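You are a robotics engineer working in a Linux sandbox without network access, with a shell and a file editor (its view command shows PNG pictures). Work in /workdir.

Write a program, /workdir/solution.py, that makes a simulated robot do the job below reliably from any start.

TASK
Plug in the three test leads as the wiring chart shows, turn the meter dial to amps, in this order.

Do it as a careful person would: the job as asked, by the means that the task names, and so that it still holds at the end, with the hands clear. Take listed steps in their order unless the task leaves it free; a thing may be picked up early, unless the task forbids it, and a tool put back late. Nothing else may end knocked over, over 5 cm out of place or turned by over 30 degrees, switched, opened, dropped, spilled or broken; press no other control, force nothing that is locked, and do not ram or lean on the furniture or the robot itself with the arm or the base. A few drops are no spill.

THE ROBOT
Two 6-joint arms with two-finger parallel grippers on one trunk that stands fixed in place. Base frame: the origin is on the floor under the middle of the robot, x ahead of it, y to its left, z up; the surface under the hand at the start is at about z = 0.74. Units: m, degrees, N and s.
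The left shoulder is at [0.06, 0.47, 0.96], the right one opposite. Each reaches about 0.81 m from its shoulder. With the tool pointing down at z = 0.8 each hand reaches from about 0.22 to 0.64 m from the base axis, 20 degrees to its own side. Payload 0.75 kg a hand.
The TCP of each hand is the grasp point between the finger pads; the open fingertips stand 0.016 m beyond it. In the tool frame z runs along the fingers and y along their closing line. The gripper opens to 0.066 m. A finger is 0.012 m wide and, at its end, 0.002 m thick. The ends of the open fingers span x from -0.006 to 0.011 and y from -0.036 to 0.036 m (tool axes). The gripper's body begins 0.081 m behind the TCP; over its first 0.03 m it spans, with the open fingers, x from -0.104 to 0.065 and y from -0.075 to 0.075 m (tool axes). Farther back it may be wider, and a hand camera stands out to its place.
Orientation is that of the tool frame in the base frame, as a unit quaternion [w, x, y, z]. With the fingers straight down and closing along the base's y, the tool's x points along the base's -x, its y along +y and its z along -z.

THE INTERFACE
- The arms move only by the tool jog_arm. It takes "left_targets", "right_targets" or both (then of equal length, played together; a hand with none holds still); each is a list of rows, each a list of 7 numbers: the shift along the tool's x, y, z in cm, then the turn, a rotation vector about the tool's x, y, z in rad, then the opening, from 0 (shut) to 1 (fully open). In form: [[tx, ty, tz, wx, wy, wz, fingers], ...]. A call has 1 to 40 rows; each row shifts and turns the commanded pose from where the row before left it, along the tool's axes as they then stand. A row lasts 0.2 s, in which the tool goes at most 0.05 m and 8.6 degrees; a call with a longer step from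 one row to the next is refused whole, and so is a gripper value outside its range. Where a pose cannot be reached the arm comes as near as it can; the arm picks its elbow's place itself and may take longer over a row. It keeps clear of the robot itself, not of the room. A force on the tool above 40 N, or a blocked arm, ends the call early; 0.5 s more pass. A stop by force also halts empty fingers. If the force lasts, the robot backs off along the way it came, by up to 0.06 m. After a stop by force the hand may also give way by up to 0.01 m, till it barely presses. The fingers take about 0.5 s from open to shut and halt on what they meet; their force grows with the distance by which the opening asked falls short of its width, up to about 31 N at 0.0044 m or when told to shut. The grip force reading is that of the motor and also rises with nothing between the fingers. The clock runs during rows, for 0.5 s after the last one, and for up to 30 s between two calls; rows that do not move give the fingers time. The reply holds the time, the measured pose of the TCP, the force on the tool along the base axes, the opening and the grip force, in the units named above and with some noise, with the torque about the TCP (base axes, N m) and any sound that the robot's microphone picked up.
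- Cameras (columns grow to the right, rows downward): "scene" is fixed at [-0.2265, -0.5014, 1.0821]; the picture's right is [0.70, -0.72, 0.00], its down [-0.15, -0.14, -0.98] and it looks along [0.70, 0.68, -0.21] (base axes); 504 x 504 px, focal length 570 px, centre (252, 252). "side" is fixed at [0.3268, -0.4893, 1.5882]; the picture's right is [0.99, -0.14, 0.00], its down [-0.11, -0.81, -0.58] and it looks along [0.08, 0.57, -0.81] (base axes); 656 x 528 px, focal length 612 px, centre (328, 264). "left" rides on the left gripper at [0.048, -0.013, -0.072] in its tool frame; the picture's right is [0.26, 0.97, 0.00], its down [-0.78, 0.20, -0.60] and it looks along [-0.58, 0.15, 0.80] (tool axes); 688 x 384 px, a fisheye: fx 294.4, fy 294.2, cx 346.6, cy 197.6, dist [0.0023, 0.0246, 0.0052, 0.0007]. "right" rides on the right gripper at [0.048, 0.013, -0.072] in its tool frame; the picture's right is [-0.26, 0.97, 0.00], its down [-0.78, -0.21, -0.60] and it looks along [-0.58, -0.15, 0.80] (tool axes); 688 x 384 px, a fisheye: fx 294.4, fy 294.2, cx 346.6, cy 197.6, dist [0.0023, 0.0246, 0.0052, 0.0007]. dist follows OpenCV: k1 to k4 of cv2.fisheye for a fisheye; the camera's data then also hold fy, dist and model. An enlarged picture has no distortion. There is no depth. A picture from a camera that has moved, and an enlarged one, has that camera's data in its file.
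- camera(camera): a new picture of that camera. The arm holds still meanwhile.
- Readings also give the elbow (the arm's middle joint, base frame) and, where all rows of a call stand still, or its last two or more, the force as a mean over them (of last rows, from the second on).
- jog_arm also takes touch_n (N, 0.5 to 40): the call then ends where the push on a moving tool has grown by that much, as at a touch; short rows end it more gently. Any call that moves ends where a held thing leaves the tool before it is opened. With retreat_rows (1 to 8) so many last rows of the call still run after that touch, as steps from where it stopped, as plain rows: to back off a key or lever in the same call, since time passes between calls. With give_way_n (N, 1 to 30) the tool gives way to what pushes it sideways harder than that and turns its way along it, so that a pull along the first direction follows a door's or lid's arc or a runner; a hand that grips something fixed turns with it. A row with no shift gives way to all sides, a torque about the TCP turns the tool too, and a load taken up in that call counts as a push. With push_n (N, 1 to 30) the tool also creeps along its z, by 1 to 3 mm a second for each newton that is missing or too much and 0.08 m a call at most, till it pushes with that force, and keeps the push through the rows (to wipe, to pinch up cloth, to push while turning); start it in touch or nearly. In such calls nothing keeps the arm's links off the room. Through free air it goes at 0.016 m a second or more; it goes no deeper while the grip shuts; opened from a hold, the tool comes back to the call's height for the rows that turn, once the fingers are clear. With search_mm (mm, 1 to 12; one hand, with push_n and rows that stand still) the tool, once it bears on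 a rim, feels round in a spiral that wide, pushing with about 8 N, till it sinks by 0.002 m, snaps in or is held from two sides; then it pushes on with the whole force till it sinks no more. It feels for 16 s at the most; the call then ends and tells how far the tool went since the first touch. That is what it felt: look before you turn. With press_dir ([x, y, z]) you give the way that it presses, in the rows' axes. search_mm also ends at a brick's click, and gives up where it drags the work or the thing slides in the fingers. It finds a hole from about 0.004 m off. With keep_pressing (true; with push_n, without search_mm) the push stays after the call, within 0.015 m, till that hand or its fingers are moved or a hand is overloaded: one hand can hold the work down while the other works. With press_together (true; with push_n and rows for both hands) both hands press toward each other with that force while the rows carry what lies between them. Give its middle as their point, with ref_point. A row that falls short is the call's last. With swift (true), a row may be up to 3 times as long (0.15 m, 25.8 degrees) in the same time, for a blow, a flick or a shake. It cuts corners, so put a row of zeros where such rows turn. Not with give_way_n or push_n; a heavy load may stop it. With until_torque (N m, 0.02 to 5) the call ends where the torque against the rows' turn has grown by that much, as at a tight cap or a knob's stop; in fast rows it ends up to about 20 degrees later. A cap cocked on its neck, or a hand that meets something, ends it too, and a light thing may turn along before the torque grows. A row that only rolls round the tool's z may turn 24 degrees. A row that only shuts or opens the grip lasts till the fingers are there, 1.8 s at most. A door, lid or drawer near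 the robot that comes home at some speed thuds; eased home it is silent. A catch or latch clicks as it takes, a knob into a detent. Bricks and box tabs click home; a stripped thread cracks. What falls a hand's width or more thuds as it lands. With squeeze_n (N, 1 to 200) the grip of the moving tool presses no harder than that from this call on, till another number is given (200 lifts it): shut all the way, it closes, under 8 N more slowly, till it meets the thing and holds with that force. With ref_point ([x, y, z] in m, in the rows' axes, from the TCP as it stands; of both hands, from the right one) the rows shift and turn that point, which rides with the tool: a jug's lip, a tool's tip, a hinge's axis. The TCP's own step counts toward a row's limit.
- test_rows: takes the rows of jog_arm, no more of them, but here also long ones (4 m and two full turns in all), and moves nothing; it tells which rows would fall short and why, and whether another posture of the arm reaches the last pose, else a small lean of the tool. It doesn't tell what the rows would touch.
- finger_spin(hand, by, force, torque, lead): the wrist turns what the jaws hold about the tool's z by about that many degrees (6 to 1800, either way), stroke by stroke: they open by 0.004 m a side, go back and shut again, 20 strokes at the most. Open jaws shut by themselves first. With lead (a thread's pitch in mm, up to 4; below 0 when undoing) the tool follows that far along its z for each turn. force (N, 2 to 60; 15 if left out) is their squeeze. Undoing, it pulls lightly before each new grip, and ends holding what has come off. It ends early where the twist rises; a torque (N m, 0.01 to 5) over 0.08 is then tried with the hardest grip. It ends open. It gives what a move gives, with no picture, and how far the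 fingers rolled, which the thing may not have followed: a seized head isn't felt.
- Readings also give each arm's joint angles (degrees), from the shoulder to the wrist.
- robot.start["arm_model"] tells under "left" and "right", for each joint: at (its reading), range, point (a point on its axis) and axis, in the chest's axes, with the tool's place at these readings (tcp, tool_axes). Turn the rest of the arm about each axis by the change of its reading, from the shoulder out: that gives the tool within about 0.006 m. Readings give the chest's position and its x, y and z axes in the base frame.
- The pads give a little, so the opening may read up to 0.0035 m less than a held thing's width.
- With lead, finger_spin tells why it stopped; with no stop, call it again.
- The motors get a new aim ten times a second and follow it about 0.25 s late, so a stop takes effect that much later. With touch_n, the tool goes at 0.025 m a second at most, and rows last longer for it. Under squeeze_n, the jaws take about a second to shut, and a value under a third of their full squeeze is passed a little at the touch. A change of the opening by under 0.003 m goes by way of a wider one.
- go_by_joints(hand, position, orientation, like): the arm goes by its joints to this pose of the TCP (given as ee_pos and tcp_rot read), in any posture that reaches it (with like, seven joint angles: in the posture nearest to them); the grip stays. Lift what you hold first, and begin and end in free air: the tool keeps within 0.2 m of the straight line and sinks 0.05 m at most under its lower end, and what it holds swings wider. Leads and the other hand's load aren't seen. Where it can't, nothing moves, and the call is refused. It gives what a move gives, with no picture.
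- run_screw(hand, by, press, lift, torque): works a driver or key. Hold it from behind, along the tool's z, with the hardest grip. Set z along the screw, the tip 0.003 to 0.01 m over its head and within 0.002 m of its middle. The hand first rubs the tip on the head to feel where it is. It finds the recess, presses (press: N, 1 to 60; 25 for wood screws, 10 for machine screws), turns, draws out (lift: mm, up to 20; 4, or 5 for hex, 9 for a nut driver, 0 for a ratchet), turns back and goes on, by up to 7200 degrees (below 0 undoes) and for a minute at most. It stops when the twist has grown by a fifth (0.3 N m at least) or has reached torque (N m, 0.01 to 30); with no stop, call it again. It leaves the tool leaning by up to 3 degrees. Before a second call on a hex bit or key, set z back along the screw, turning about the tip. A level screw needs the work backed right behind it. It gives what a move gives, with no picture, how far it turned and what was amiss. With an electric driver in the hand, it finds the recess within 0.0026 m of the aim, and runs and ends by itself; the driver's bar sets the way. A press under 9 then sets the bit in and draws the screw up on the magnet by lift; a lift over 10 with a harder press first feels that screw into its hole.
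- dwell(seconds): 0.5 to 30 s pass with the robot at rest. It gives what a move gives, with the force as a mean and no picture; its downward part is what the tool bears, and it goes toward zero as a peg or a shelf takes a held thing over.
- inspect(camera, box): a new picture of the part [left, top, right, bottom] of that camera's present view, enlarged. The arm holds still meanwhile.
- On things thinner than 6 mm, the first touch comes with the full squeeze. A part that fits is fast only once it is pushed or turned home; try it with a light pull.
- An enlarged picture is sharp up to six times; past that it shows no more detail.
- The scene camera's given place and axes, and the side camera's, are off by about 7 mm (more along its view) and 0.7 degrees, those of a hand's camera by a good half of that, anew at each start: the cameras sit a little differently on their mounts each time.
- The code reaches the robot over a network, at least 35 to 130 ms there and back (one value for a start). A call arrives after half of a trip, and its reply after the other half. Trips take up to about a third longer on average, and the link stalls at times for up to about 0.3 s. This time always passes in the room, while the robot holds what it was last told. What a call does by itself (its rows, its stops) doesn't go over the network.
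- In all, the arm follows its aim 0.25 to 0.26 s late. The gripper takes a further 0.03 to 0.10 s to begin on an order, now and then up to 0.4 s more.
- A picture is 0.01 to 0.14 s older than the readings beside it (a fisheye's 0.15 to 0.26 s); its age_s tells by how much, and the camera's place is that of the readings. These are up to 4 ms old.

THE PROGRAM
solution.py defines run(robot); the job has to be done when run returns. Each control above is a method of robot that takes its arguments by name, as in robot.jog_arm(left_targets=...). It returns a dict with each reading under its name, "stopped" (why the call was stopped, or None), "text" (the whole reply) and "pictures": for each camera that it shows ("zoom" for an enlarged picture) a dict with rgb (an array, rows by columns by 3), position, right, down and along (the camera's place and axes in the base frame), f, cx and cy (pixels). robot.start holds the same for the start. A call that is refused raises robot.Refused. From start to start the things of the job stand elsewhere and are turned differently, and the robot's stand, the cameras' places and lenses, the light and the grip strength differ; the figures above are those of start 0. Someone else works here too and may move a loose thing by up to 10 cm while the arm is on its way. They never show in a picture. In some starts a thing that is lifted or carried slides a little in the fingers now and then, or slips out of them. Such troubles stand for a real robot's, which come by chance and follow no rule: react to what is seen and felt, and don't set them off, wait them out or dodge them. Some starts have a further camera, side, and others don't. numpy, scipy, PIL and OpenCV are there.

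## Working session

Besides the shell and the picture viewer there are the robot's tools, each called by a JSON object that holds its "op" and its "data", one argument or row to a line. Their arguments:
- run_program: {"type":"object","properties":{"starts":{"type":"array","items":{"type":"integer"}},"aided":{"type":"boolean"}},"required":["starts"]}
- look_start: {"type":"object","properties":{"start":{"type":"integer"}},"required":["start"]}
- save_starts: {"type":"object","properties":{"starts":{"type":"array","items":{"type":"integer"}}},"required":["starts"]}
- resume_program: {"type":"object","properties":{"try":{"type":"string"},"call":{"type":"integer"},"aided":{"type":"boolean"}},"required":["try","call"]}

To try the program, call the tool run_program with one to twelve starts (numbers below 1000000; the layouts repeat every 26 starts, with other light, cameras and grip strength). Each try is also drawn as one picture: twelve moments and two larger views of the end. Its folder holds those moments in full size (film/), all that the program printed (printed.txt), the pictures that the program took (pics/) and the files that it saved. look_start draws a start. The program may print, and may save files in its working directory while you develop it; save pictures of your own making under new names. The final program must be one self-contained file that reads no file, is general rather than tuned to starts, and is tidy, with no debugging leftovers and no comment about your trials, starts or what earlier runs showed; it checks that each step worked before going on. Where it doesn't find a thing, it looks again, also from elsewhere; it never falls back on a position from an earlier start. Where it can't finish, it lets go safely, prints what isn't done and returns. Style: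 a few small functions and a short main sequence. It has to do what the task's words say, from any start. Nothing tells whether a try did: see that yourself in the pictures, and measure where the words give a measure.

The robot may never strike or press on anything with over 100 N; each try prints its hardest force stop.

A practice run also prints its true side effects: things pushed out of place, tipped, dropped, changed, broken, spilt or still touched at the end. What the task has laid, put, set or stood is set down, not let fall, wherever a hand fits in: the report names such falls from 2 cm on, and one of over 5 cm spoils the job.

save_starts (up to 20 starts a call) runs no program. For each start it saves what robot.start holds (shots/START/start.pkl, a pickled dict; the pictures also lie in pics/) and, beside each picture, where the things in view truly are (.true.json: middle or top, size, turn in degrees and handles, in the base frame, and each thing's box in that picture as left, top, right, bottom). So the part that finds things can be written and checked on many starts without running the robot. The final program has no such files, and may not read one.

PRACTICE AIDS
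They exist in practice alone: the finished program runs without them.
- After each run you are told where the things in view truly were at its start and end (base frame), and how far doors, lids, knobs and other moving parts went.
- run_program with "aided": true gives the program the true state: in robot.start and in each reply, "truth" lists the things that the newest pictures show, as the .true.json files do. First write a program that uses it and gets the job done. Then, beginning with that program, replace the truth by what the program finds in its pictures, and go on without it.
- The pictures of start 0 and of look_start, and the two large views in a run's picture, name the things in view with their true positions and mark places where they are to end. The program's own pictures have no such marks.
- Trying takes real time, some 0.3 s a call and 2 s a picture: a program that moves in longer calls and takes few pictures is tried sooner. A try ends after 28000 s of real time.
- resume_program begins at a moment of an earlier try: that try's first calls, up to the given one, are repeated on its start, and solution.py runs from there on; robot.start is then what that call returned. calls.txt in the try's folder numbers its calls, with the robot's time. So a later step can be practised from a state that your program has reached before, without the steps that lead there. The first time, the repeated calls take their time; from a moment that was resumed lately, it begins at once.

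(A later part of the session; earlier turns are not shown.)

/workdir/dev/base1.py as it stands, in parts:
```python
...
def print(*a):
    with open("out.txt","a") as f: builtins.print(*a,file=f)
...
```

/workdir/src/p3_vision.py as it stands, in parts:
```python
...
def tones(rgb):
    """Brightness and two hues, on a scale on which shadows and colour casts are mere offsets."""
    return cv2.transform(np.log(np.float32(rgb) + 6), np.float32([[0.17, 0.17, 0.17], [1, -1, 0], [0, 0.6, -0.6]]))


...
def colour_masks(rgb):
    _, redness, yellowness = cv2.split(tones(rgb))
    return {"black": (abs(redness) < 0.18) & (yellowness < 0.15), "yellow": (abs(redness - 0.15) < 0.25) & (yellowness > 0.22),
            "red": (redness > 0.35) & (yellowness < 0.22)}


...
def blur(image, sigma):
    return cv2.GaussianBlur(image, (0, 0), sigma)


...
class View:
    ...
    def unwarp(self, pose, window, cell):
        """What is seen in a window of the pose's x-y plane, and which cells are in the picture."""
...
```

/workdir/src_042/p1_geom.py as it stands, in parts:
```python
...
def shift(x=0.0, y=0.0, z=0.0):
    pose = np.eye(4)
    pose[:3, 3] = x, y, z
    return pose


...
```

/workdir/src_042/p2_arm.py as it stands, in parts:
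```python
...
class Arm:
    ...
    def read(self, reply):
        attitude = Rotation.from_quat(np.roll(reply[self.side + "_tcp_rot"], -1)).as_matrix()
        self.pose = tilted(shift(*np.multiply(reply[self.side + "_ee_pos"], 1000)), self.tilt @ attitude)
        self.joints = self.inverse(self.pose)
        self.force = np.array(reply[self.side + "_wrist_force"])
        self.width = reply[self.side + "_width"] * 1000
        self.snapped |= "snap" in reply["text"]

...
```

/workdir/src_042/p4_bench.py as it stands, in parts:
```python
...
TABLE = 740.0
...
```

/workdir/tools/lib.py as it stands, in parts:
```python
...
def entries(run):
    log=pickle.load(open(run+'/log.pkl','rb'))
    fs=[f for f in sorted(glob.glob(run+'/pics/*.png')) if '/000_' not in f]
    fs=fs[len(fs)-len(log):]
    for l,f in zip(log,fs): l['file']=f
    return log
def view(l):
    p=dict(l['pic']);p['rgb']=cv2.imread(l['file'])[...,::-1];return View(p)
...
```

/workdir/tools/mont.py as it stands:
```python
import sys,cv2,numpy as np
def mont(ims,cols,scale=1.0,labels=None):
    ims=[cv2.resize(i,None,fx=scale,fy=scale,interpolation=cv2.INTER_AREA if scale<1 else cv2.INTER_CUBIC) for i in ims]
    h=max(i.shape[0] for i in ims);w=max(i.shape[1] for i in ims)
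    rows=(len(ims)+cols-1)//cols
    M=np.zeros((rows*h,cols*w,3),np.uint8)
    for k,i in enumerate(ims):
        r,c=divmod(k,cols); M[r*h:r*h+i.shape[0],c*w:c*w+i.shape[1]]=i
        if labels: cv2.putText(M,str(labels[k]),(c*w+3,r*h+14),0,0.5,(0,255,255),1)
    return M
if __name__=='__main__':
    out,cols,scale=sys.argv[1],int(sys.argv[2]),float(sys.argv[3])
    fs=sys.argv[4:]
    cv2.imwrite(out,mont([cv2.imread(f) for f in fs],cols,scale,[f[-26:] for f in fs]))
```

{"op": "run_program", "data": {
  "starts": [2,5,7,9,14,18,24,25,21,154,132,137],
  "aided": true
}}

```text
start 2: the program ran to its end; ended at 56 s after 15 calls; force stops 0; side effects: none; picture: runs/044_start2/film.png
truly, at the start (base frame, m): red test lead middle [0.229, 0.015, 0.743]; red banana plug middle [0.223, 0.277, 0.746], turned -83.0 degrees; red banana plug middle [0.234, -0.247, 0.746], turned -105.0 degrees; yellow test lead middle [0.37, 0.144, 0.743]; yellow banana plug middle [0.383, 0.34, 0.746], turned -75.0 degrees; yellow banana plug middle [0.359, -0.053, 0.746], turned -155.0 degrees; black test lead middle [0.368, -0.02, 0.743]; black banana plug middle [0.294, 0.185, 0.746], turned -153.0 degrees; black banana plug middle [0.423, -0.23, 0.746], turned 24.0 degrees; meter dial middle [0.521, -0.107, 0.782], turned to 0.0 degrees (shut 0.0, open 135.0); teal microscope camera middle [0.303, 0.398, 0.759], turned -84.0 degrees; rubber eye cup middle [0.372, 0.422, 0.747], turned -90.0 degrees; eyepiece middle [0.438, 0.422, 0.764], turned -90.0 degrees; test jig middle [0.597, 0.026, 0.759], turned -77.0 degrees; bench supply middle [0.656, 0.252, 0.81], turned -63.0 degrees; orange multimeter middle [0.533, -0.107, 0.758], turned -91.0 degrees
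truly, at the end (base frame, m): red test lead middle [0.229, 0.015, 0.743]; red banana plug middle [0.223, 0.277, 0.746], turned -83.0 degrees; red banana plug middle [0.234, -0.247, 0.746], turned -105.0 degrees; yellow test lead middle [0.37, 0.144, 0.743]; yellow banana plug middle [0.383, 0.34, 0.746], turned -75.0 degrees; yellow banana plug middle [0.359, -0.053, 0.746], turned -155.0 degrees; black test lead middle [0.368, -0.02, 0.743]; black banana plug middle [0.294, 0.185, 0.746], turned -153.0 degrees; black banana plug middle [0.423, -0.23, 0.746], turned 24.0 degrees; meter dial middle [0.521, -0.107, 0.782], turned to 0.0 degrees (shut 0.0, open 135.0); teal microscope camera middle [0.303, 0.398, 0.759], turned -84.0 degrees; rubber eye cup middle [0.372, 0.422, 0.747], turned -90.0 degrees; eyepiece middle [0.438, 0.422, 0.764], turned -90.0 degrees; red column knob middle [0.303, 0.467, 0.748], turned -90.0 degrees; binocular head middle [0.529, 0.423, 0.77], turned -94.0 degrees; rubber eye cup middle [0.372, 0.492, 0.747], turned -90.0 degrees
truly, parts that move: meter dial turns from 0 (shut) to 135 (open) degrees: 0 at the start, 0 to 0 on the way, 0 at the end
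('yellow', 'black', 'red')

start 5: the program ran to its end; ended at 61 s after 17 calls; force stops 0; side effects: none; picture: runs/044_start5/film.png
truly, at the start (base frame, m): red test lead middle [0.305, 0.002, 0.743]; red banana plug middle [0.305, 0.263, 0.746], turned -85.0 degrees; red banana plug middle [0.304, -0.261, 0.746], turned -106.0 degrees; yellow test lead middle [0.475, -0.123, 0.743]; yellow banana plug middle [0.474, 0.075, 0.746], turned 19.0 degrees; yellow banana plug middle [0.493, -0.318, 0.746], turned 150.0 degrees; black test lead middle [0.439, -0.135, 0.743]; black banana plug middle [0.425, 0.082, 0.746], turned -73.0 degrees; black banana plug middle [0.454, -0.351, 0.746], turned -108.0 degrees; meter dial middle [0.557, -0.192, 0.782], turned to 0.0 degrees (shut 0.0, open 135.0); orange multimeter middle [0.569, -0.192, 0.758], turned -90.0 degrees; teal microscope camera middle [0.353, 0.298, 0.759], turned -84.0 degrees; bench supply middle [0.619, 0.101, 0.81], turned -116.0 degrees; rubber eye cup middle [0.422, 0.322, 0.747], turned -90.0 degrees; eyepiece middle [0.488, 0.322, 0.764], turned -90.0 degrees
truly, at the end (base frame, m): red test lead middle [0.305, 0.002, 0.743]; red banana plug middle [0.305, 0.263, 0.746], turned -85.0 degrees; red banana plug middle [0.304, -0.261, 0.746], turned -106.0 degrees; yellow test lead middle [0.475, -0.123, 0.743]; yellow banana plug middle [0.474, 0.075, 0.746], turned 19.0 degrees; yellow banana plug middle [0.493, -0.318, 0.746], turned 150.0 degrees; black test lead middle [0.439, -0.135, 0.743]; black banana plug middle [0.425, 0.082, 0.746], turned -73.0 degrees; black banana plug middle [0.454, -0.351, 0.746], turned -108.0 degrees; meter dial middle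 [0.557, -0.192, 0.782], turned to 0.0 degrees (shut 0.0, open 135.0); teal microscope camera middle [0.353, 0.298, 0.759], turned -84.0 degrees; rubber eye cup middle [0.422, 0.322, 0.747], turned -90.0 degrees; red column knob middle [0.353, 0.367, 0.748], turned -90.0 degrees; eyepiece middle [0.488, 0.322, 0.764], turned -90.0 degrees; rubber eye cup middle [0.422, 0.392, 0.747], turned -90.0 degrees; eyepiece middle [0.488, 0.392, 0.764], turned -90.0 degrees
truly, parts that move: meter dial turns from 0 (shut) to 135 (open) degrees: 0 at the start, 0 to 0 on the way, 0 at the end
('yellow', 'black', 'red')

start 7: the program ran to its end; ended at 56 s after 15 calls; force stops 0; side effects: none; picture: runs/044_start7/film.png
truly, at the start (base frame, m): red test lead middle [0.316, 0.098, 0.743]; red banana plug middle [0.303, 0.359, 0.746], turned -82.0 degrees; red banana plug middle [0.329, -0.164, 0.746], turned -103.0 degrees; yellow test lead middle [0.449, 0.2, 0.743]; yellow banana plug middle [0.418, 0.394, 0.746], turned -61.0 degrees; yellow banana plug middle [0.468, 0.005, 0.746], turned -85.0 degrees; black test lead middle [0.443, 0.09, 0.744]; black banana plug middle [0.464, 0.306, 0.746], turned -63.0 degrees; black banana plug middle [0.406, -0.123, 0.746], turned 178.0 degrees; meter dial middle [0.567, -0.128, 0.782], turned to 0.0 degrees (shut 0.0, open 135.0); orange multimeter middle [0.578, -0.13, 0.758], turned -103.0 degrees; bench supply middle [0.597, 0.271, 0.81], turned -72.0 degrees; test jig middle [0.578, 0.089, 0.759], turned -55.0 degrees; teal microscope camera middle [0.353, 0.448, 0.759], turned -84.0 degrees
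truly, at the end (base frame, m): red test lead middle [0.316, 0.098, 0.743]; red banana plug middle [0.303, 0.359, 0.746], turned -82.0 degrees; red banana plug middle [0.329, -0.164, 0.746], turned -103.0 degrees; yellow test lead middle [0.449, 0.2, 0.743]; yellow banana plug middle [0.418, 0.394, 0.746], turned -61.0 degrees; yellow banana plug middle [0.468, 0.005, 0.746], turned -85.0 degrees; black test lead middle [0.443, 0.09, 0.744]; black banana plug middle [0.464, 0.306, 0.746], turned -63.0 degrees; black banana plug middle [0.406, -0.123, 0.746], turned 178.0 degrees; meter dial middle [0.567, -0.128, 0.782], turned to 0.0 degrees (shut 0.0, open 135.0); teal microscope camera middle [0.353, 0.448, 0.759], turned -84.0 degrees; bench supply middle [0.597, 0.271, 0.81], turned -72.0 degrees; rubber eye cup middle [0.422, 0.472, 0.747], turned -90.0 degrees; eyepiece middle [0.488, 0.472, 0.764], turned -90.0 degrees; test jig middle [0.578, 0.089, 0.759], turned -55.0 degrees; red column knob middle [0.353, 0.517, 0.748], turned -90.0 degrees
truly, parts that move: meter dial turns from 0 (shut) to 135 (open) degrees: 0 at the start, 0 to 0 on the way, 0 at the end
('black', 'yellow', 'red')

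start 9: the program ran to its end; ended at 59 s after 17 calls; force stops 0; side effects: none; picture: runs/044_start9/film.png
truly, at the start (base frame, m): red test lead middle [0.329, 0.057, 0.743]; red banana plug middle [0.298, 0.317, 0.746], turned -140.0 degrees; red banana plug middle [0.368, -0.203, 0.746], turned -35.0 degrees; yellow test lead middle [0.353, 0.043, 0.744]; yellow banana plug middle [0.369, 0.239, 0.746], turned -43.0 degrees; yellow banana plug middle [0.324, -0.152, 0.746], turned -136.0 degrees; black test lead middle [0.389, 0.094, 0.743]; black banana plug middle [0.406, 0.31, 0.746], turned -83.0 degrees; black banana plug middle [0.373, -0.122, 0.746], turned -116.0 degrees; meter dial middle [0.536, -0.131, 0.782], turned to 0.0 degrees (shut 0.0, open 135.0); bench supply middle [0.56, 0.243, 0.81], turned -59.0 degrees; test jig middle [0.573, 0.038, 0.759], turned -63.0 degrees; orange multimeter middle [0.547, -0.134, 0.758], turned -103.0 degrees; teal microscope camera middle [0.303, 0.398, 0.759], turned -84.0 degrees; rubber eye cup middle [0.372, 0.422, 0.747], turned -90.0 degrees; eyepiece middle [0.438, 0.422, 0.764], turned -90.0 degrees
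truly, at the end (base frame, m): red test lead middle [0.329, 0.057, 0.743]; red banana plug middle [0.298, 0.317, 0.746], turned -140.0 degrees; red banana plug middle [0.368, -0.203, 0.746], turned -35.0 degrees; yellow test lead middle [0.353, 0.043, 0.744]; yellow banana plug middle [0.369, 0.239, 0.746], turned -43.0 degrees; yellow banana plug middle [0.324, -0.152, 0.746], turned -136.0 degrees; black test lead middle [0.389, 0.094, 0.743]; black banana plug middle [0.406, 0.31, 0.746], turned -83.0 degrees; black banana plug middle [0.373, -0.122, 0.746], turned -116.0 degrees; meter dial middle [0.536, -0.131, 0.782], turned to 0.0 degrees (shut 0.0, open 135.0); teal microscope camera middle [0.303, 0.398, 0.759], turned -84.0 degrees; bench supply middle [0.56, 0.243, 0.81], turned -59.0 degrees; rubber eye cup middle [0.372, 0.422, 0.747], turned -90.0 degrees; eyepiece middle [0.438, 0.422, 0.764], turned -90.0 degrees; red column knob middle [0.303, 0.467, 0.748], turned -90.0 degrees; binocular head middle [0.529, 0.423, 0.77], turned -94.0 degrees
truly, parts that move: meter dial turns from 0 (shut) to 135 (open) degrees: 0 at the start, 0 to 0 on the way, 0 at the end
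('yellow', 'red', 'black')

start 14: the program ran to its end; ended at 53 s after 15 calls; force stops 0; side effects: none; picture: runs/044_start14/film.png
truly, at the start (base frame, m): red test lead middle [0.286, 0.112, 0.743]; red banana plug middle [0.255, 0.372, 0.746], turned -56.0 degrees; red banana plug middle [0.318, -0.148, 0.746], turned -110.0 degrees; yellow test lead middle [0.286, 0.052, 0.745]; yellow banana plug middle [0.314, 0.241, 0.746], turned -62.0 degrees; yellow banana plug middle [0.265, -0.14, 0.746], turned -104.0 degrees; black test lead middle [0.462, 0.203, 0.743]; black banana plug middle [0.51, 0.415, 0.746], turned -89.0 degrees; black banana plug middle [0.416, -0.009, 0.746], turned -125.0 degrees; meter dial middle [0.54, -0.069, 0.782], turned to 0.0 degrees (shut 0.0, open 135.0); bench supply middle [0.579, 0.278, 0.81], turned -96.0 degrees; orange multimeter middle [0.552, -0.072, 0.758], turned -105.0 degrees; test jig middle [0.522, 0.11, 0.759], turned -81.0 degrees; teal microscope camera middle [0.303, 0.498, 0.759], turned -84.0 degrees; eyepiece middle [0.438, 0.522, 0.764], turned -90.0 degrees; rubber eye cup middle [0.372, 0.522, 0.747], turned -90.0 degrees
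truly, at the end (base frame, m): red test lead middle [0.286, 0.112, 0.743]; red banana plug middle [0.255, 0.372, 0.746], turned -56.0 degrees; red banana plug middle [0.318, -0.148, 0.746], turned -110.0 degrees; yellow test lead middle [0.286, 0.052, 0.745]; yellow banana plug middle [0.314, 0.241, 0.746], turned -62.0 degrees; yellow banana plug middle [0.265, -0.14, 0.746], turned -104.0 degrees; black test lead middle [0.462, 0.203, 0.743]; black banana plug middle [0.51, 0.415, 0.746], turned -89.0 degrees; black banana plug middle [0.416, -0.009, 0.746], turned -125.0 degrees; meter dial middle [0.54, -0.069, 0.782], turned to 0.0 degrees (shut 0.0, open 135.0); bench supply middle [0.579, 0.278, 0.81], turned -96.0 degrees; test jig middle [0.522, 0.11, 0.759], turned -81.0 degrees; teal microscope camera middle [0.303, 0.498, 0.759], turned -84.0 degrees; eyepiece middle [0.438, 0.522, 0.764], turned -90.0 degrees; rubber eye cup middle [0.372, 0.522, 0.747], turned -90.0 degrees; red column knob middle [0.303, 0.567, 0.748], turned -90.0 degrees
truly, parts that move: meter dial turns from 0 (shut) to 135 (open) degrees: 0 at the start, 0 to 0 on the way, 0 at the end
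('black', 'yellow', 'red')

start 18: the program ran to its end; ended at 60 s after 17 calls; force stops 0; side effects: none; picture: runs/044_start18/film.png
truly, at the start (base frame, m): red test lead middle [0.26, 0.068, 0.743]; red banana plug middle [0.254, 0.329, 0.746], turned -83.0 degrees; red banana plug middle [0.265, -0.194, 0.746], turned -105.0 degrees; yellow test lead middle [0.391, 0.06, 0.744]; yellow banana plug middle [0.347, 0.252, 0.746], turned -133.0 degrees; yellow banana plug middle [0.441, -0.131, 0.746], turned -9.0 degrees; black test lead middle [0.416, 0.037, 0.743]; black banana plug middle [0.477, 0.245, 0.746], turned -89.0 degrees; black banana plug middle [0.357, -0.172, 0.746], turned -127.0 degrees; meter dial middle [0.554, -0.189, 0.782], turned to 0.0 degrees (shut 0.0, open 135.0); orange multimeter middle [0.566, -0.189, 0.758], turned -92.0 degrees; test jig middle [0.581, -0.049, 0.759], turned -112.0 degrees; teal microscope camera middle [0.303, 0.348, 0.759], turned -84.0 degrees
truly, at the end (base frame, m): red test lead middle [0.26, 0.068, 0.743]; red banana plug middle [0.254, 0.329, 0.746], turned -83.0 degrees; red banana plug middle [0.265, -0.194, 0.746], turned -105.0 degrees; yellow test lead middle [0.391, 0.06, 0.744]; yellow banana plug middle [0.347, 0.252, 0.746], turned -133.0 degrees; yellow banana plug middle [0.441, -0.131, 0.746], turned -9.0 degrees; black test lead middle [0.416, 0.037, 0.743]; black banana plug middle [0.477, 0.245, 0.746], turned -89.0 degrees; black banana plug middle [0.357, -0.172, 0.746], turned -127.0 degrees; meter dial middle [0.554, -0.189, 0.782], turned to 0.0 degrees (shut 0.0, open 135.0); teal microscope camera middle [0.303, 0.348, 0.759], turned -84.0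 degrees; eyepiece middle [0.438, 0.372, 0.764], turned -90.0 degrees; rubber eye cup middle [0.372, 0.372, 0.747], turned -90.0 degrees; red column knob middle [0.303, 0.417, 0.748], turned -90.0 degrees; eyepiece middle [0.438, 0.442, 0.764], turned -90.0 degrees; rubber eye cup middle [0.372, 0.442, 0.747], turned -90.0 degrees
truly, parts that move: meter dial turns from 0 (shut) to 135 (open) degrees: 0 at the start, 0 to 0 on the way, 0 at the end
('yellow', 'black', 'red')

start 24: the program ran to its end; ended at 54 s after 15 calls; force stops 0; side effects: none; picture: runs/044_start24/film.png
truly, at the start (base frame, m): red test lead middle [0.326, -0.006, 0.743]; red banana plug middle [0.348, 0.254, 0.746], turned -89.0 degrees; red banana plug middle [0.304, -0.268, 0.746], turned -111.0 degrees; yellow test lead middle [0.448, -0.062, 0.744]; yellow banana plug middle [0.403, 0.129, 0.746], turned -164.0 degrees; yellow banana plug middle [0.495, -0.254, 0.746], turned -29.0 degrees; black test lead middle [0.438, -0.001, 0.743]; black banana plug middle [0.443, 0.216, 0.746], turned -76.0 degrees; black banana plug middle [0.434, -0.218, 0.746], turned -111.0 degrees; meter dial middle [0.596, -0.139, 0.782], turned to 0.0 degrees (shut 0.0, open 135.0); bench supply middle [0.58, 0.194, 0.81], turned -80.0 degrees; teal microscope camera middle [0.353, 0.348, 0.759], turned -84.0 degrees; test jig middle [0.582, 0.0, 0.759], turned -76.0 degrees; orange multimeter middle [0.608, -0.137, 0.758], turned -83.0 degrees; rubber eye cup middle [0.422, 0.372, 0.747], turned -90.0 degrees; eyepiece middle [0.488, 0.372, 0.764], turned -90.0 degrees
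truly, at the end (base frame, m): red test lead middle [0.326, -0.006, 0.743]; red banana plug middle [0.348, 0.254, 0.746], turned -89.0 degrees; red banana plug middle [0.304, -0.268, 0.746], turned -111.0 degrees; yellow test lead middle [0.448, -0.062, 0.744]; yellow banana plug middle [0.403, 0.129, 0.746], turned -164.0 degrees; yellow banana plug middle [0.495, -0.254, 0.746], turned -29.0 degrees; black test lead middle [0.438, -0.001, 0.743]; black banana plug middle [0.443, 0.216, 0.746], turned -76.0 degrees; black banana plug middle [0.434, -0.218, 0.746], turned -111.0 degrees; meter dial middle [0.596, -0.139, 0.782], turned to 0.0 degrees (shut 0.0, open 135.0); teal microscope camera middle [0.353, 0.348, 0.759], turned -84.0 degrees; rubber eye cup middle [0.422, 0.372, 0.747], turned -90.0 degrees; bench supply middle [0.58, 0.194, 0.81], turned -80.0 degrees; eyepiece middle [0.488, 0.372, 0.764], turned -90.0 degrees; red column knob middle [0.353, 0.417, 0.748], turned -90.0 degrees; rubber eye cup middle [0.422, 0.442, 0.747], turned -90.0 degrees
truly, parts that move: meter dial turns from 0 (shut) to 135 (open) degrees: 0 at the start, 0 to 0 on the way, 0 at the end
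('yellow', 'black', 'red')

start 25: the program ran to its end; ended at 59 s after 17 calls; force stops 0; side effects: none; picture: runs/044_start25/film.png
truly, at the start (base frame, m): red test lead middle [0.372, -0.007, 0.743]; red banana plug middle [0.449, 0.244, 0.746], turned 155.0 degrees; red banana plug middle [0.329, -0.266, 0.746], turned 126.0 degrees; yellow test lead middle [0.375, 0.009, 0.743]; yellow banana plug middle [0.398, 0.205, 0.746], turned -79.0 degrees; yellow banana plug middle [0.351, -0.187, 0.746], turned -110.0 degrees; black test lead middle [0.482, -0.028, 0.743]; black banana plug middle [0.513, 0.187, 0.746], turned -85.0 degrees; black banana plug middle [0.452, -0.243, 0.746], turned -120.0 degrees; meter dial middle [0.596, -0.254, 0.782], turned to 0.0 degrees (shut 0.0, open 135.0); bench supply middle [0.603, 0.082, 0.81], turned -95.0 degrees; test jig middle [0.557, -0.079, 0.759], turned -68.0 degrees; teal microscope camera middle [0.353, 0.298, 0.759], turned -84.0 degrees; orange multimeter middle [0.608, -0.254, 0.758], turned -87.0 degrees; rubber eye cup middle [0.422, 0.322, 0.747], turned -90.0 degrees; eyepiece middle [0.488, 0.322, 0.764], turned -90.0 degrees
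truly, at the end (base frame, m): red test lead middle [0.372, -0.007, 0.743]; red banana plug middle [0.449, 0.244, 0.746], turned 155.0 degrees; red banana plug middle [0.329, -0.266, 0.746], turned 126.0 degrees; yellow test lead middle [0.375, 0.009, 0.743]; yellow banana plug middle [0.398, 0.205, 0.746], turned -79.0 degrees; yellow banana plug middle [0.351, -0.187, 0.746], turned -110.0 degrees; black test lead middle [0.482, -0.028, 0.743]; black banana plug middle [0.513, 0.187, 0.746], turned -85.0 degrees; black banana plug middle [0.452, -0.243, 0.746], turned -120.0 degrees; meter dial middle [0.596, -0.254, 0.782], turned to 0.0 degrees (shut 0.0, open 135.0); teal microscope camera middle [0.353, 0.298, 0.759], turned -84.0 degrees; rubber eye cup middle [0.422, 0.322, 0.747], turned -90.0 degrees; red column knob middle [0.353, 0.367, 0.748], turned -90.0 degrees; eyepiece middle [0.488, 0.322, 0.764], turned -90.0 degrees; rubber eye cup middle [0.422, 0.392, 0.747], turned -90.0 degrees; short spacer middle [0.353, 0.435, 0.751], turned -97.0 degrees
truly, parts that move: meter dial turns from 0 (shut) to 135 (open) degrees: 0 at the start, 0 to 0 on the way, 0 at the end
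('black', 'red', 'yellow')

start 21: the program ran to its end; ended at 60 s after 17 calls; force stops 0; side effects: none; picture: runs/044_start21/film.png
truly, at the start (base frame, m): red test lead middle [0.232, -0.03, 0.743]; red banana plug middle [0.22, 0.232, 0.746], turned -82.0 degrees; red banana plug middle [0.245, -0.292, 0.746], turned -103.0 degrees; yellow test lead middle [0.354, -0.094, 0.743]; yellow banana plug middle [0.363, 0.103, 0.746], turned -75.0 degrees; yellow banana plug middle [0.346, -0.291, 0.746], turned -105.0 degrees; black test lead middle [0.39, -0.079, 0.743]; black banana plug middle [0.4, 0.138, 0.746], turned -79.0 degrees; black banana plug middle [0.381, -0.296, 0.746], turned -115.0 degrees; meter dial middle [0.512, -0.255, 0.782], turned to 0.0 degrees (shut 0.0, open 135.0); bench supply middle [0.572, 0.133, 0.81], turned -74.0 degrees; test jig middle [0.516, -0.095, 0.759], turned -96.0 degrees; teal microscope camera middle [0.303, 0.298, 0.759], turned -84.0 degrees; eyepiece middle [0.438, 0.322, 0.764], turned -90.0 degrees; rubber eye cup middle [0.372, 0.322, 0.747], turned -90.0 degrees; binocular head middle [0.529, 0.323, 0.77], turned -94.0 degrees
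truly, at the end (base frame, m): red test lead middle [0.232, -0.03, 0.743]; red banana plug middle [0.22, 0.232, 0.746], turned -82.0 degrees; red banana plug middle [0.245, -0.292, 0.746], turned -103.0 degrees; yellow test lead middle [0.354, -0.094, 0.743]; yellow banana plug middle [0.363, 0.103, 0.746], turned -75.0 degrees; yellow banana plug middle [0.346, -0.291, 0.746], turned -105.0 degrees; black test lead middle [0.39, -0.079, 0.743]; black banana plug middle [0.4, 0.138, 0.746], turned -79.0 degrees; black banana plug middle [0.381, -0.296, 0.746], turned -115.0 degrees; meter dial middle [0.512, -0.255, 0.782], turned to 0.0 degrees (shut 0.0, open 135.0); teal microscope camera middle [0.303, 0.298, 0.759], turned -84.0 degrees; eyepiece middle [0.438, 0.322, 0.764], turned -90.0 degrees; rubber eye cup middle [0.372, 0.322, 0.747], turned -90.0 degrees; red column knob middle [0.303, 0.367, 0.748], turned -90.0 degrees; eyepiece middle [0.438, 0.392, 0.764], turned -90.0 degrees; rubber eye cup middle [0.372, 0.392, 0.747], turned -90.0 degrees
truly, parts that move: meter dial turns from 0 (shut) to 135 (open) degrees: 0 at the start, 0 to 0 on the way, 0 at the end
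('black', 'yellow', 'red')

start 154: the program ran to its end; ended at 55 s after 15 calls; force stops 0; side effects: none; picture: runs/044_start154/film.png
truly, at the start (base frame, m): red test lead middle [0.326, -0.006, 0.743]; red banana plug middle [0.348, 0.254, 0.746], turned -89.0 degrees; red banana plug middle [0.304, -0.268, 0.746], turned -111.0 degrees; yellow test lead middle [0.448, -0.062, 0.744]; yellow banana plug middle [0.403, 0.129, 0.746], turned -164.0 degrees; yellow banana plug middle [0.495, -0.254, 0.746], turned -29.0 degrees; black test lead middle [0.438, -0.001, 0.743]; black banana plug middle [0.443, 0.216, 0.746], turned -76.0 degrees; black banana plug middle [0.434, -0.218, 0.746], turned -111.0 degrees; meter dial middle [0.596, -0.139, 0.782], turned to 0.0 degrees (shut 0.0, open 135.0); orange multimeter middle [0.608, -0.137, 0.758], turned -82.0 degrees; test jig middle [0.582, 0.0, 0.759], turned -76.0 degrees; bench supply middle [0.58, 0.195, 0.81], turned -80.0 degrees; teal microscope camera middle [0.353, 0.348, 0.759], turned -84.0 degrees
truly, at the end (base frame, m): red test lead middle [0.326, -0.006, 0.743]; red banana plug middle [0.348, 0.254, 0.746], turned -89.0 degrees; red banana plug middle [0.304, -0.268, 0.746], turned -111.0 degrees; yellow test lead middle [0.448, -0.062, 0.744]; yellow banana plug middle [0.403, 0.129, 0.746], turned -164.0 degrees; yellow banana plug middle [0.495, -0.254, 0.746], turned -29.0 degrees; black test lead middle [0.438, -0.001, 0.743]; black banana plug middle [0.443, 0.216, 0.746], turned -76.0 degrees; black banana plug middle [0.434, -0.218, 0.746], turned -111.0 degrees; meter dial middle [0.596, -0.139, 0.782], turned to 0.0 degrees (shut 0.0, open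 135.0); teal microscope camera middle [0.353, 0.348, 0.759], turned -84.0 degrees; rubber eye cup middle [0.422, 0.372, 0.747], turned -90.0 degrees; bench supply middle [0.58, 0.195, 0.81], turned -80.0 degrees; eyepiece middle [0.488, 0.372, 0.764], turned -90.0 degrees; red column knob middle [0.353, 0.417, 0.748], turned -90.0 degrees; rubber eye cup middle [0.422, 0.442, 0.747], turned -90.0 degrees
truly, parts that move: meter dial turns from 0 (shut) to 135 (open) degrees: 0 at the start, 0 to 0 on the way, 0 at the end
('yellow', 'black', 'red')

start 132: the program ran to its end; ended at 52 s after 15 calls; force stops 0; side effects: none; picture: runs/044_start132/film.png
truly, at the start (base frame, m): red test lead middle [0.229, 0.015, 0.743]; red banana plug middle [0.223, 0.277, 0.746], turned -83.0 degrees; red banana plug middle [0.234, -0.247, 0.746], turned -105.0 degrees; yellow test lead middle [0.37, 0.143, 0.743]; yellow banana plug middle [0.383, 0.34, 0.746], turned -75.0 degrees; yellow banana plug middle [0.359, -0.053, 0.746], turned -155.0 degrees; black test lead middle [0.368, -0.02, 0.743]; black banana plug middle [0.294, 0.185, 0.746], turned -153.0 degrees; black banana plug middle [0.423, -0.23, 0.746], turned 24.0 degrees; meter dial middle [0.521, -0.107, 0.782], turned to 0.0 degrees (shut 0.0, open 135.0); orange multimeter middle [0.533, -0.107, 0.758], turned -91.0 degrees; test jig middle [0.597, 0.026, 0.759], turned -77.0 degrees
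truly, at the end (base frame, m): red test lead middle [0.229, 0.015, 0.743]; red banana plug middle [0.223, 0.277, 0.746], turned -83.0 degrees; red banana plug middle [0.234, -0.247, 0.746], turned -105.0 degrees; yellow test lead middle [0.37, 0.143, 0.743]; yellow banana plug middle [0.383, 0.34, 0.746], turned -75.0 degrees; yellow banana plug middle [0.359, -0.053, 0.746], turned -155.0 degrees; black test lead middle [0.368, -0.02, 0.743]; black banana plug middle [0.294, 0.185, 0.746], turned -153.0 degrees; black banana plug middle [0.423, -0.23, 0.746], turned 24.0 degrees; meter dial middle [0.521, -0.107, 0.782], turned to 0.0 degrees (shut 0.0, open 135.0); teal microscope camera middle [0.303, 0.398, 0.759], turned -84.0 degrees; rubber eye cup middle [0.372, 0.422, 0.747], turned -90.0 degrees; eyepiece middle [0.438, 0.422, 0.764], turned -90.0 degrees; red column knob middle [0.303, 0.467, 0.748], turned -90.0 degrees; binocular head middle [0.529, 0.423, 0.77], turned -94.0 degrees; rubber eye cup middle [0.372, 0.492, 0.747], turned -90.0 degrees
truly, parts that move: meter dial turns from 0 (shut) to 135 (open) degrees: 0 at the start, 0 to 0 on the way, 0 at the end
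('yellow', 'black', 'red')

start 137: the program ran to its end; ended at 54 s after 15 calls; force stops 0; side effects: none; picture: runs/044_start137/film.png
truly, at the start (base frame, m): red test lead middle [0.316, 0.098, 0.743]; red banana plug middle [0.303, 0.359, 0.746], turned -82.0 degrees; red banana plug middle [0.328, -0.164, 0.746], turned -103.0 degrees; yellow test lead middle [0.449, 0.2, 0.743]; yellow banana plug middle [0.418, 0.394, 0.746], turned -61.0 degrees; yellow banana plug middle [0.468, 0.004, 0.746], turned -85.0 degrees; black test lead middle [0.443, 0.09, 0.744]; black banana plug middle [0.464, 0.305, 0.746], turned -63.0 degrees; black banana plug middle [0.406, -0.123, 0.746], turned 178.0 degrees; meter dial middle [0.567, -0.128, 0.782], turned to 0.0 degrees (shut 0.0, open 135.0); bench supply middle [0.597, 0.271, 0.81], turned -72.0 degrees; teal microscope camera middle [0.353, 0.448, 0.759], turned -84.0 degrees; test jig middle [0.578, 0.089, 0.759], turned -55.0 degrees; rubber eye cup middle [0.422, 0.472, 0.747], turned -90.0 degrees; eyepiece middle [0.488, 0.472, 0.764], turned -90.0 degrees; orange multimeter middle [0.578, -0.131, 0.758], turned -103.0 degrees
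truly, at the end (base frame, m): red test lead middle [0.316, 0.098, 0.743]; red banana plug middle [0.303, 0.359, 0.746], turned -82.0 degrees; red banana plug middle [0.328, -0.164, 0.746], turned -103.0 degrees; yellow test lead middle [0.449, 0.2, 0.743]; yellow banana plug middle [0.418, 0.394, 0.746], turned -61.0 degrees; yellow banana plug middle [0.468, 0.004, 0.746], turned -85.0 degrees; black test lead middle [0.443, 0.09, 0.744]; black banana plug middle [0.464, 0.305, 0.746], turned -63.0 degrees; black banana plug middle [0.406, -0.123, 0.746], turned 178.0 degrees; meter dial middle [0.567, -0.128, 0.782], turned to 0.0 degrees (shut 0.0, open 135.0); teal microscope camera middle [0.353, 0.448, 0.759], turned -84.0 degrees; bench supply middle [0.597, 0.271, 0.81], turned -72.0 degrees; rubber eye cup middle [0.422, 0.472, 0.747], turned -90.0 degrees; eyepiece middle [0.488, 0.472, 0.764], turned -90.0 degrees; test jig middle [0.578, 0.089, 0.759], turned -55.0 degrees; red column knob middle [0.353, 0.517, 0.748], turned -90.0 degrees
truly, parts that move: meter dial turns from 0 (shut) to 135 (open) degrees: 0 at the start, 0 to 0 on the way, 0 at the end
('yellow', 'black', 'red')
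```

```bash
cd /workdir && cat > tools/t20.py <<'EOF'
from lib import *
def strands(self, plane, window):
    image, inside = self.unwarp(plane, window, 0.5)
    bulky = cv2.morphologyEx(np.uint8((tones(image)[..., 1] > -0.2) | (inside == 0)), cv2.MORPH_OPEN, np.ones((40, 40), np.uint8))
    clear = cv2.dilate(bulky, np.ones((21,21),np.uint8)) == 0
    for colour, mask in colour_masks(image).items():
        _, numbers, boxes, _ = cv2.connectedComponentsWithStats(np.uint8(blur(np.float32(mask & clear), 2) > 0.6))
        yield colour, numbers * (boxes[:, 3] > 50)[numbers]
ims=[]
for run in sum([sorted(glob.glob('runs/'+a)) for a in sys.argv[1:]],[]):
    L=entries(run)[-4:]
    near=collections.Counter(); top=collections.defaultdict(list)
    for l,y in zip(L,(-190,-50,90,230)):
        v=view(l); v.pose=l.get('pose',v.pose); W=(200,560,y-170,y+170)
        C=list(strands(v,shift(z=TABLE+2),W))
        im=np.ascontiguousarray(v.unwarp(shift(z=TABLE+2),W,.5)[0][...,::-1])//2
        for (a,x),(b,o) in itertools.permutations(C,2):
            near[a[0]+b[0]]+=int(np.sum(((x>0).argmax(1)>(o>0).argmax(1))&o.any(1)))
            n=len(np.unique(o[blur(np.float32(x>0),3)>0.05]))-1
            if n>0: top[a[0]+b[0]].append(n)
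        for a,x in C:
            for i,k in enumerate(np.unique(x)[1:]):
                c=np.array((255,255,255) if a=='black' else (0,255,255) if a=='yellow' else (0,0,255))
                im[x==k]=c*[1,.6,.8][i%3]
        ims.append(cv2.resize(im,(360,340),interpolation=cv2.INTER_AREA))
    print(run,int(run.split('start')[1])%26,{k:v for k,v in near.items() if v},dict(top))
ims=ims[:16]
cv2.imwrite('v/o.png',np.vstack([np.hstack(ims[i:i+4]) for i in range(0,len(ims),4)]))
EOF
python3 tools/t20.py 044_start2 044_start137 044_start9 044_start24 '044_*'
```

```text
runs/044_start2 2 {'by': 298, 'br': 1525, 'yb': 711, 'yr': 907} {'by': [2, 2], 'yb': [1, 2]}
runs/044_start137 7 {'by': 610, 'br': 1834, 'yb': 641, 'yr': 1377} {'by': [2, 4, 3], 'yb': [2, 2, 2]}
runs/044_start9 9 {'by': 1312, 'br': 1386, 'yr': 978, 'ry': 362} {'by': [1, 1, 1], 'yb': [2, 1, 1], 'yr': [2, 1], 'ry': [1, 1]}
runs/044_start24 24 {'by': 114, 'br': 933, 'yb': 452, 'yr': 1643} {'by': [2], 'yb': [1]}
runs/044_start132 2 {'by': 177, 'br': 1117, 'yb': 732, 'yr': 981} {'by': [2], 'yb': [2]}
runs/044_start137 7 {'by': 610, 'br': 1834, 'yb': 641, 'yr': 1377} {'by': [2, 4, 3], 'yb': [2, 2, 2]}
runs/044_start14 14 {'by': 1051, 'br': 1099, 'yb': 51, 'yr': 469, 'rb': 22, 'ry': 1170} {'yr': [2, 3, 2], 'ry': [1, 1, 1]}
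runs/044_start154 24 {'by': 594, 'br': 1948, 'yb': 847, 'yr': 1539} {'by': [1, 1], 'yb': [2, 2]}
runs/044_start18 18 {'by': 879, 'br': 1125, 'yb': 469, 'yr': 1071} {'by': [1, 1], 'yb': [2, 2]}
runs/044_start2 2 {'by': 298, 'br': 1525, 'yb': 711, 'yr': 907} {'by': [2, 2], 'yb': [1, 2]}
runs/044_start21 21 {'by': 1285, 'br': 1265, 'yr': 1014} {}
runs/044_start24 24 {'by': 114, 'br': 933, 'yb': 452, 'yr': 1643} {'by': [2], 'yb': [1]}
runs/044_start25 25 {'by': 536, 'br': 733, 'yb': 63, 'yr': 830, 'rb': 67, 'ry': 533} {'yr': [1, 1, 1], 'ry': [1, 1, 2]}
runs/044_start5 5 {'br': 1571, 'yb': 1305, 'yr': 1357} {'by': [1], 'yb': [1]}
runs/044_start7 7 {'by': 569, 'br': 1818, 'yb': 565, 'yr': 1325} {'by': [1, 4, 3], 'yb': [1, 1, 1]}
runs/044_start9 9 {'by': 1312, 'br': 1386, 'yr': 978, 'ry': 362} {'by': [1, 1, 1], 'yb': [2, 1, 1], 'yr': [2, 1], 'ry': [1, 1]}
```

View /workdir/v/o.png

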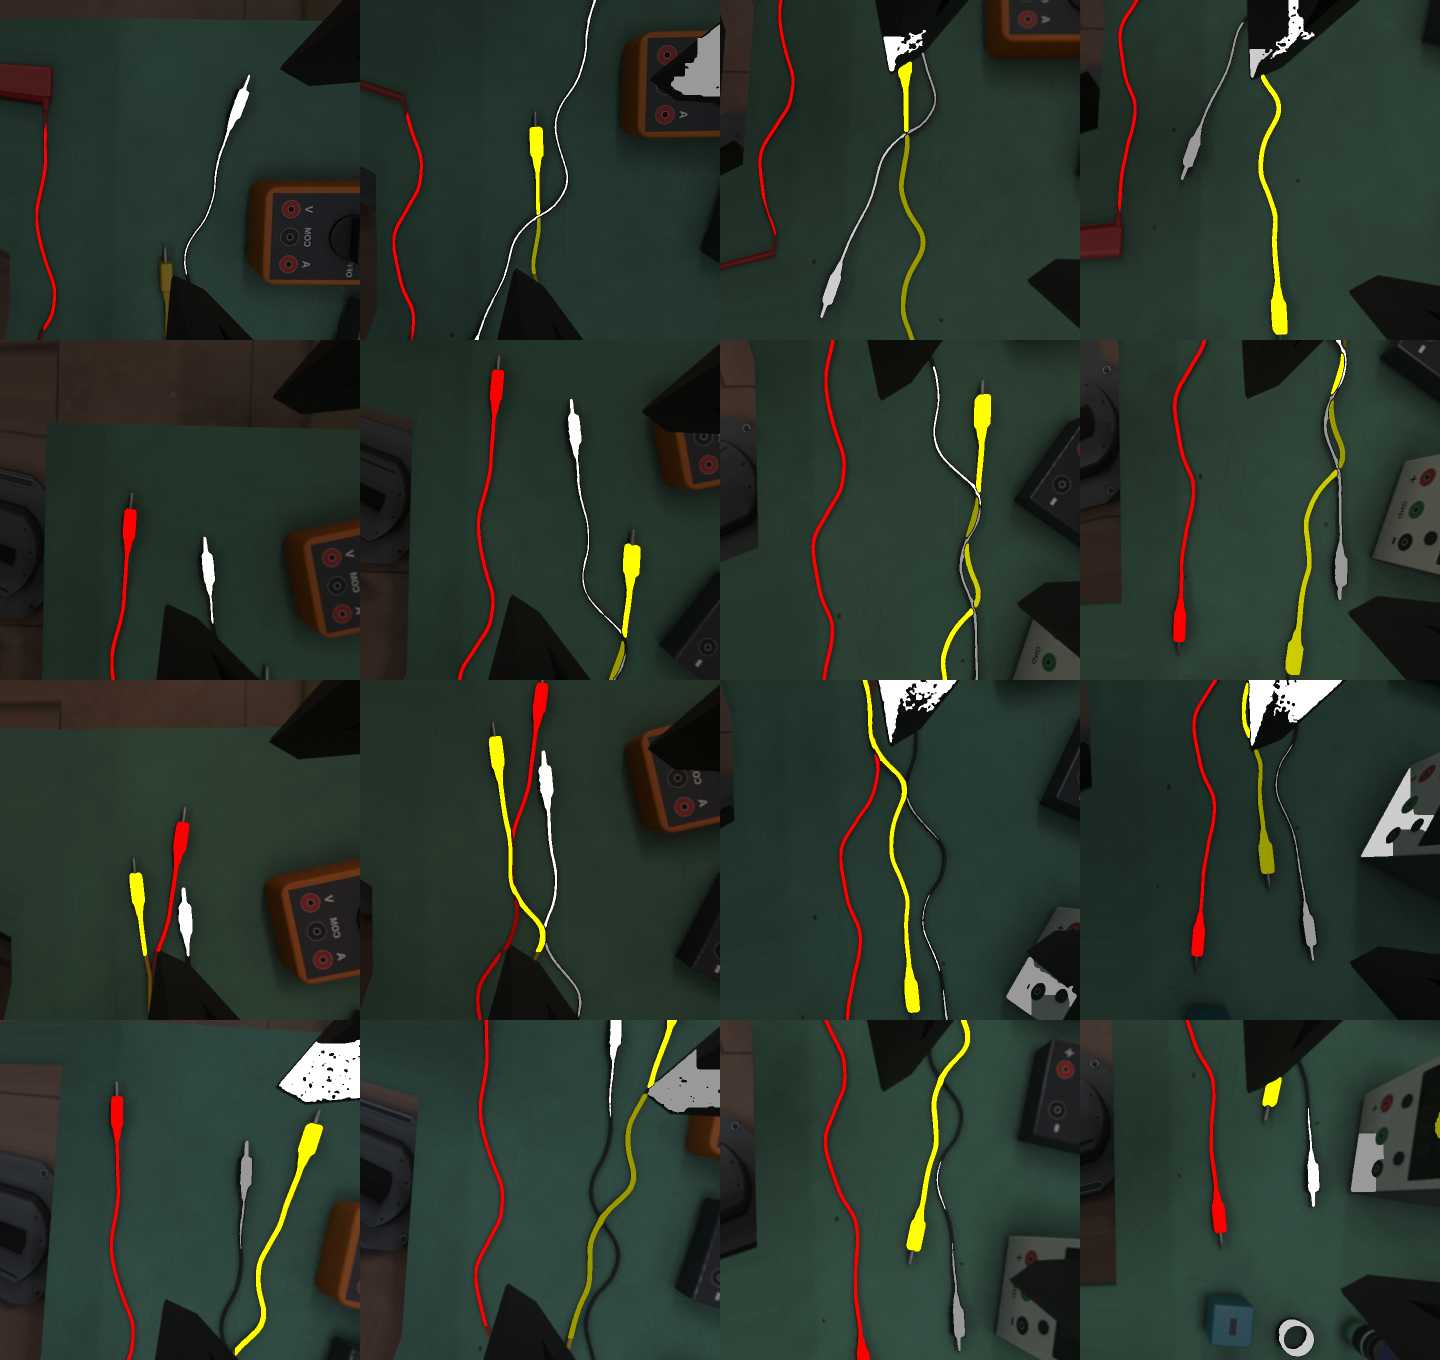

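```bash
cd /workdir && python3 - <<'EOF'
s=open('tools/t20.py').read()
a=s.index('def strands'); b=s.index('ims=[]')
s=s[:a]+'''def strands(self, plane, window):
    image, inside = self.unwarp(plane, window, 0.5)
    dark = image.max(2) < 0.5 * np.median(image[..., 1])
    bulky = blur(np.float32(dark | (tones(image)[..., 1] > -0.2) | (inside == 0)), 16) > 0.8
    clear = cv2.distanceTransform(np.uint8(~bulky), cv2.DIST_L2, 5) > 55
    for colour, mask in dict(colour_masks(image), black=dark).items():
        _, numbers, boxes, _ = cv2.connectedComponentsWithStats(np.uint8(blur(np.float32(mask & clear), 2) > 0.6))
        yield colour, numbers * (boxes[:, 3] > 50)[numbers]
'''+s[b:]
open('tools/t20.py','w').write(s)
EOF
python3 tools/t20.py 044_start132 044_start137 044_start25 044_start24 '044_*'
```

```text
runs/044_start132 2 {'by': 301, 'br': 536, 'yb': 482, 'yr': 457} {'by': [2, 2], 'yb': [2, 1]}
runs/044_start137 7 {'by': 628, 'br': 1645, 'yb': 650, 'yr': 1281} {'by': [2, 4, 3], 'yb': [1, 1, 1]}
runs/044_start25 25 {'by': 772, 'br': 944, 'yr': 701, 'ry': 474} {'yr': [1, 1, 1], 'ry': [1, 1, 2]}
runs/044_start24 24 {'by': 534, 'br': 1610, 'yb': 594, 'yr': 1314} {'by': [1, 1], 'yb': [2, 1]}
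runs/044_start132 2 {'by': 301, 'br': 536, 'yb': 482, 'yr': 457} {'by': [2, 2], 'yb': [2, 1]}
runs/044_start137 7 {'by': 628, 'br': 1645, 'yb': 650, 'yr': 1281} {'by': [2, 4, 3], 'yb': [1, 1, 1]}
runs/044_start14 14 {'by': 971, 'br': 629, 'yr': 319, 'ry': 1016} {'yr': [1, 3, 2], 'ry': [1, 1, 1]}
runs/044_start154 24 {'by': 498, 'br': 1639, 'yb': 542, 'yr': 1288} {'by': [1, 1], 'yb': [2, 1]}
runs/044_start18 18 {'by': 824, 'br': 581, 'yb': 357, 'yr': 641} {'by': [1, 1], 'yb': [2, 1]}
runs/044_start2 2 {'by': 251, 'br': 562, 'yb': 521, 'yr': 403} {'by': [2, 2], 'yb': [1, 1]}
runs/044_start21 21 {'by': 1180, 'br': 625, 'yr': 505} {}
runs/044_start24 24 {'by': 534, 'br': 1610, 'yb': 594, 'yr': 1314} {'by': [1, 1], 'yb': [2, 1]}
runs/044_start25 25 {'by': 772, 'br': 944, 'yr': 701, 'ry': 474} {'yr': [1, 1, 1], 'ry': [1, 1, 2]}
runs/044_start5 5 {'br': 1267, 'yb': 847, 'yr': 833} {}
runs/044_start7 7 {'by': 621, 'br': 1776, 'yb': 582, 'yr': 1274} {'by': [2, 4, 3], 'yb': [1, 2, 1]}
runs/044_start9 9 {'by': 1131, 'br': 1173, 'yr': 789, 'ry': 324} {'by': [1, 1], 'yb': [1, 2], 'yr': [2, 1], 'ry': [1, 1]}
```

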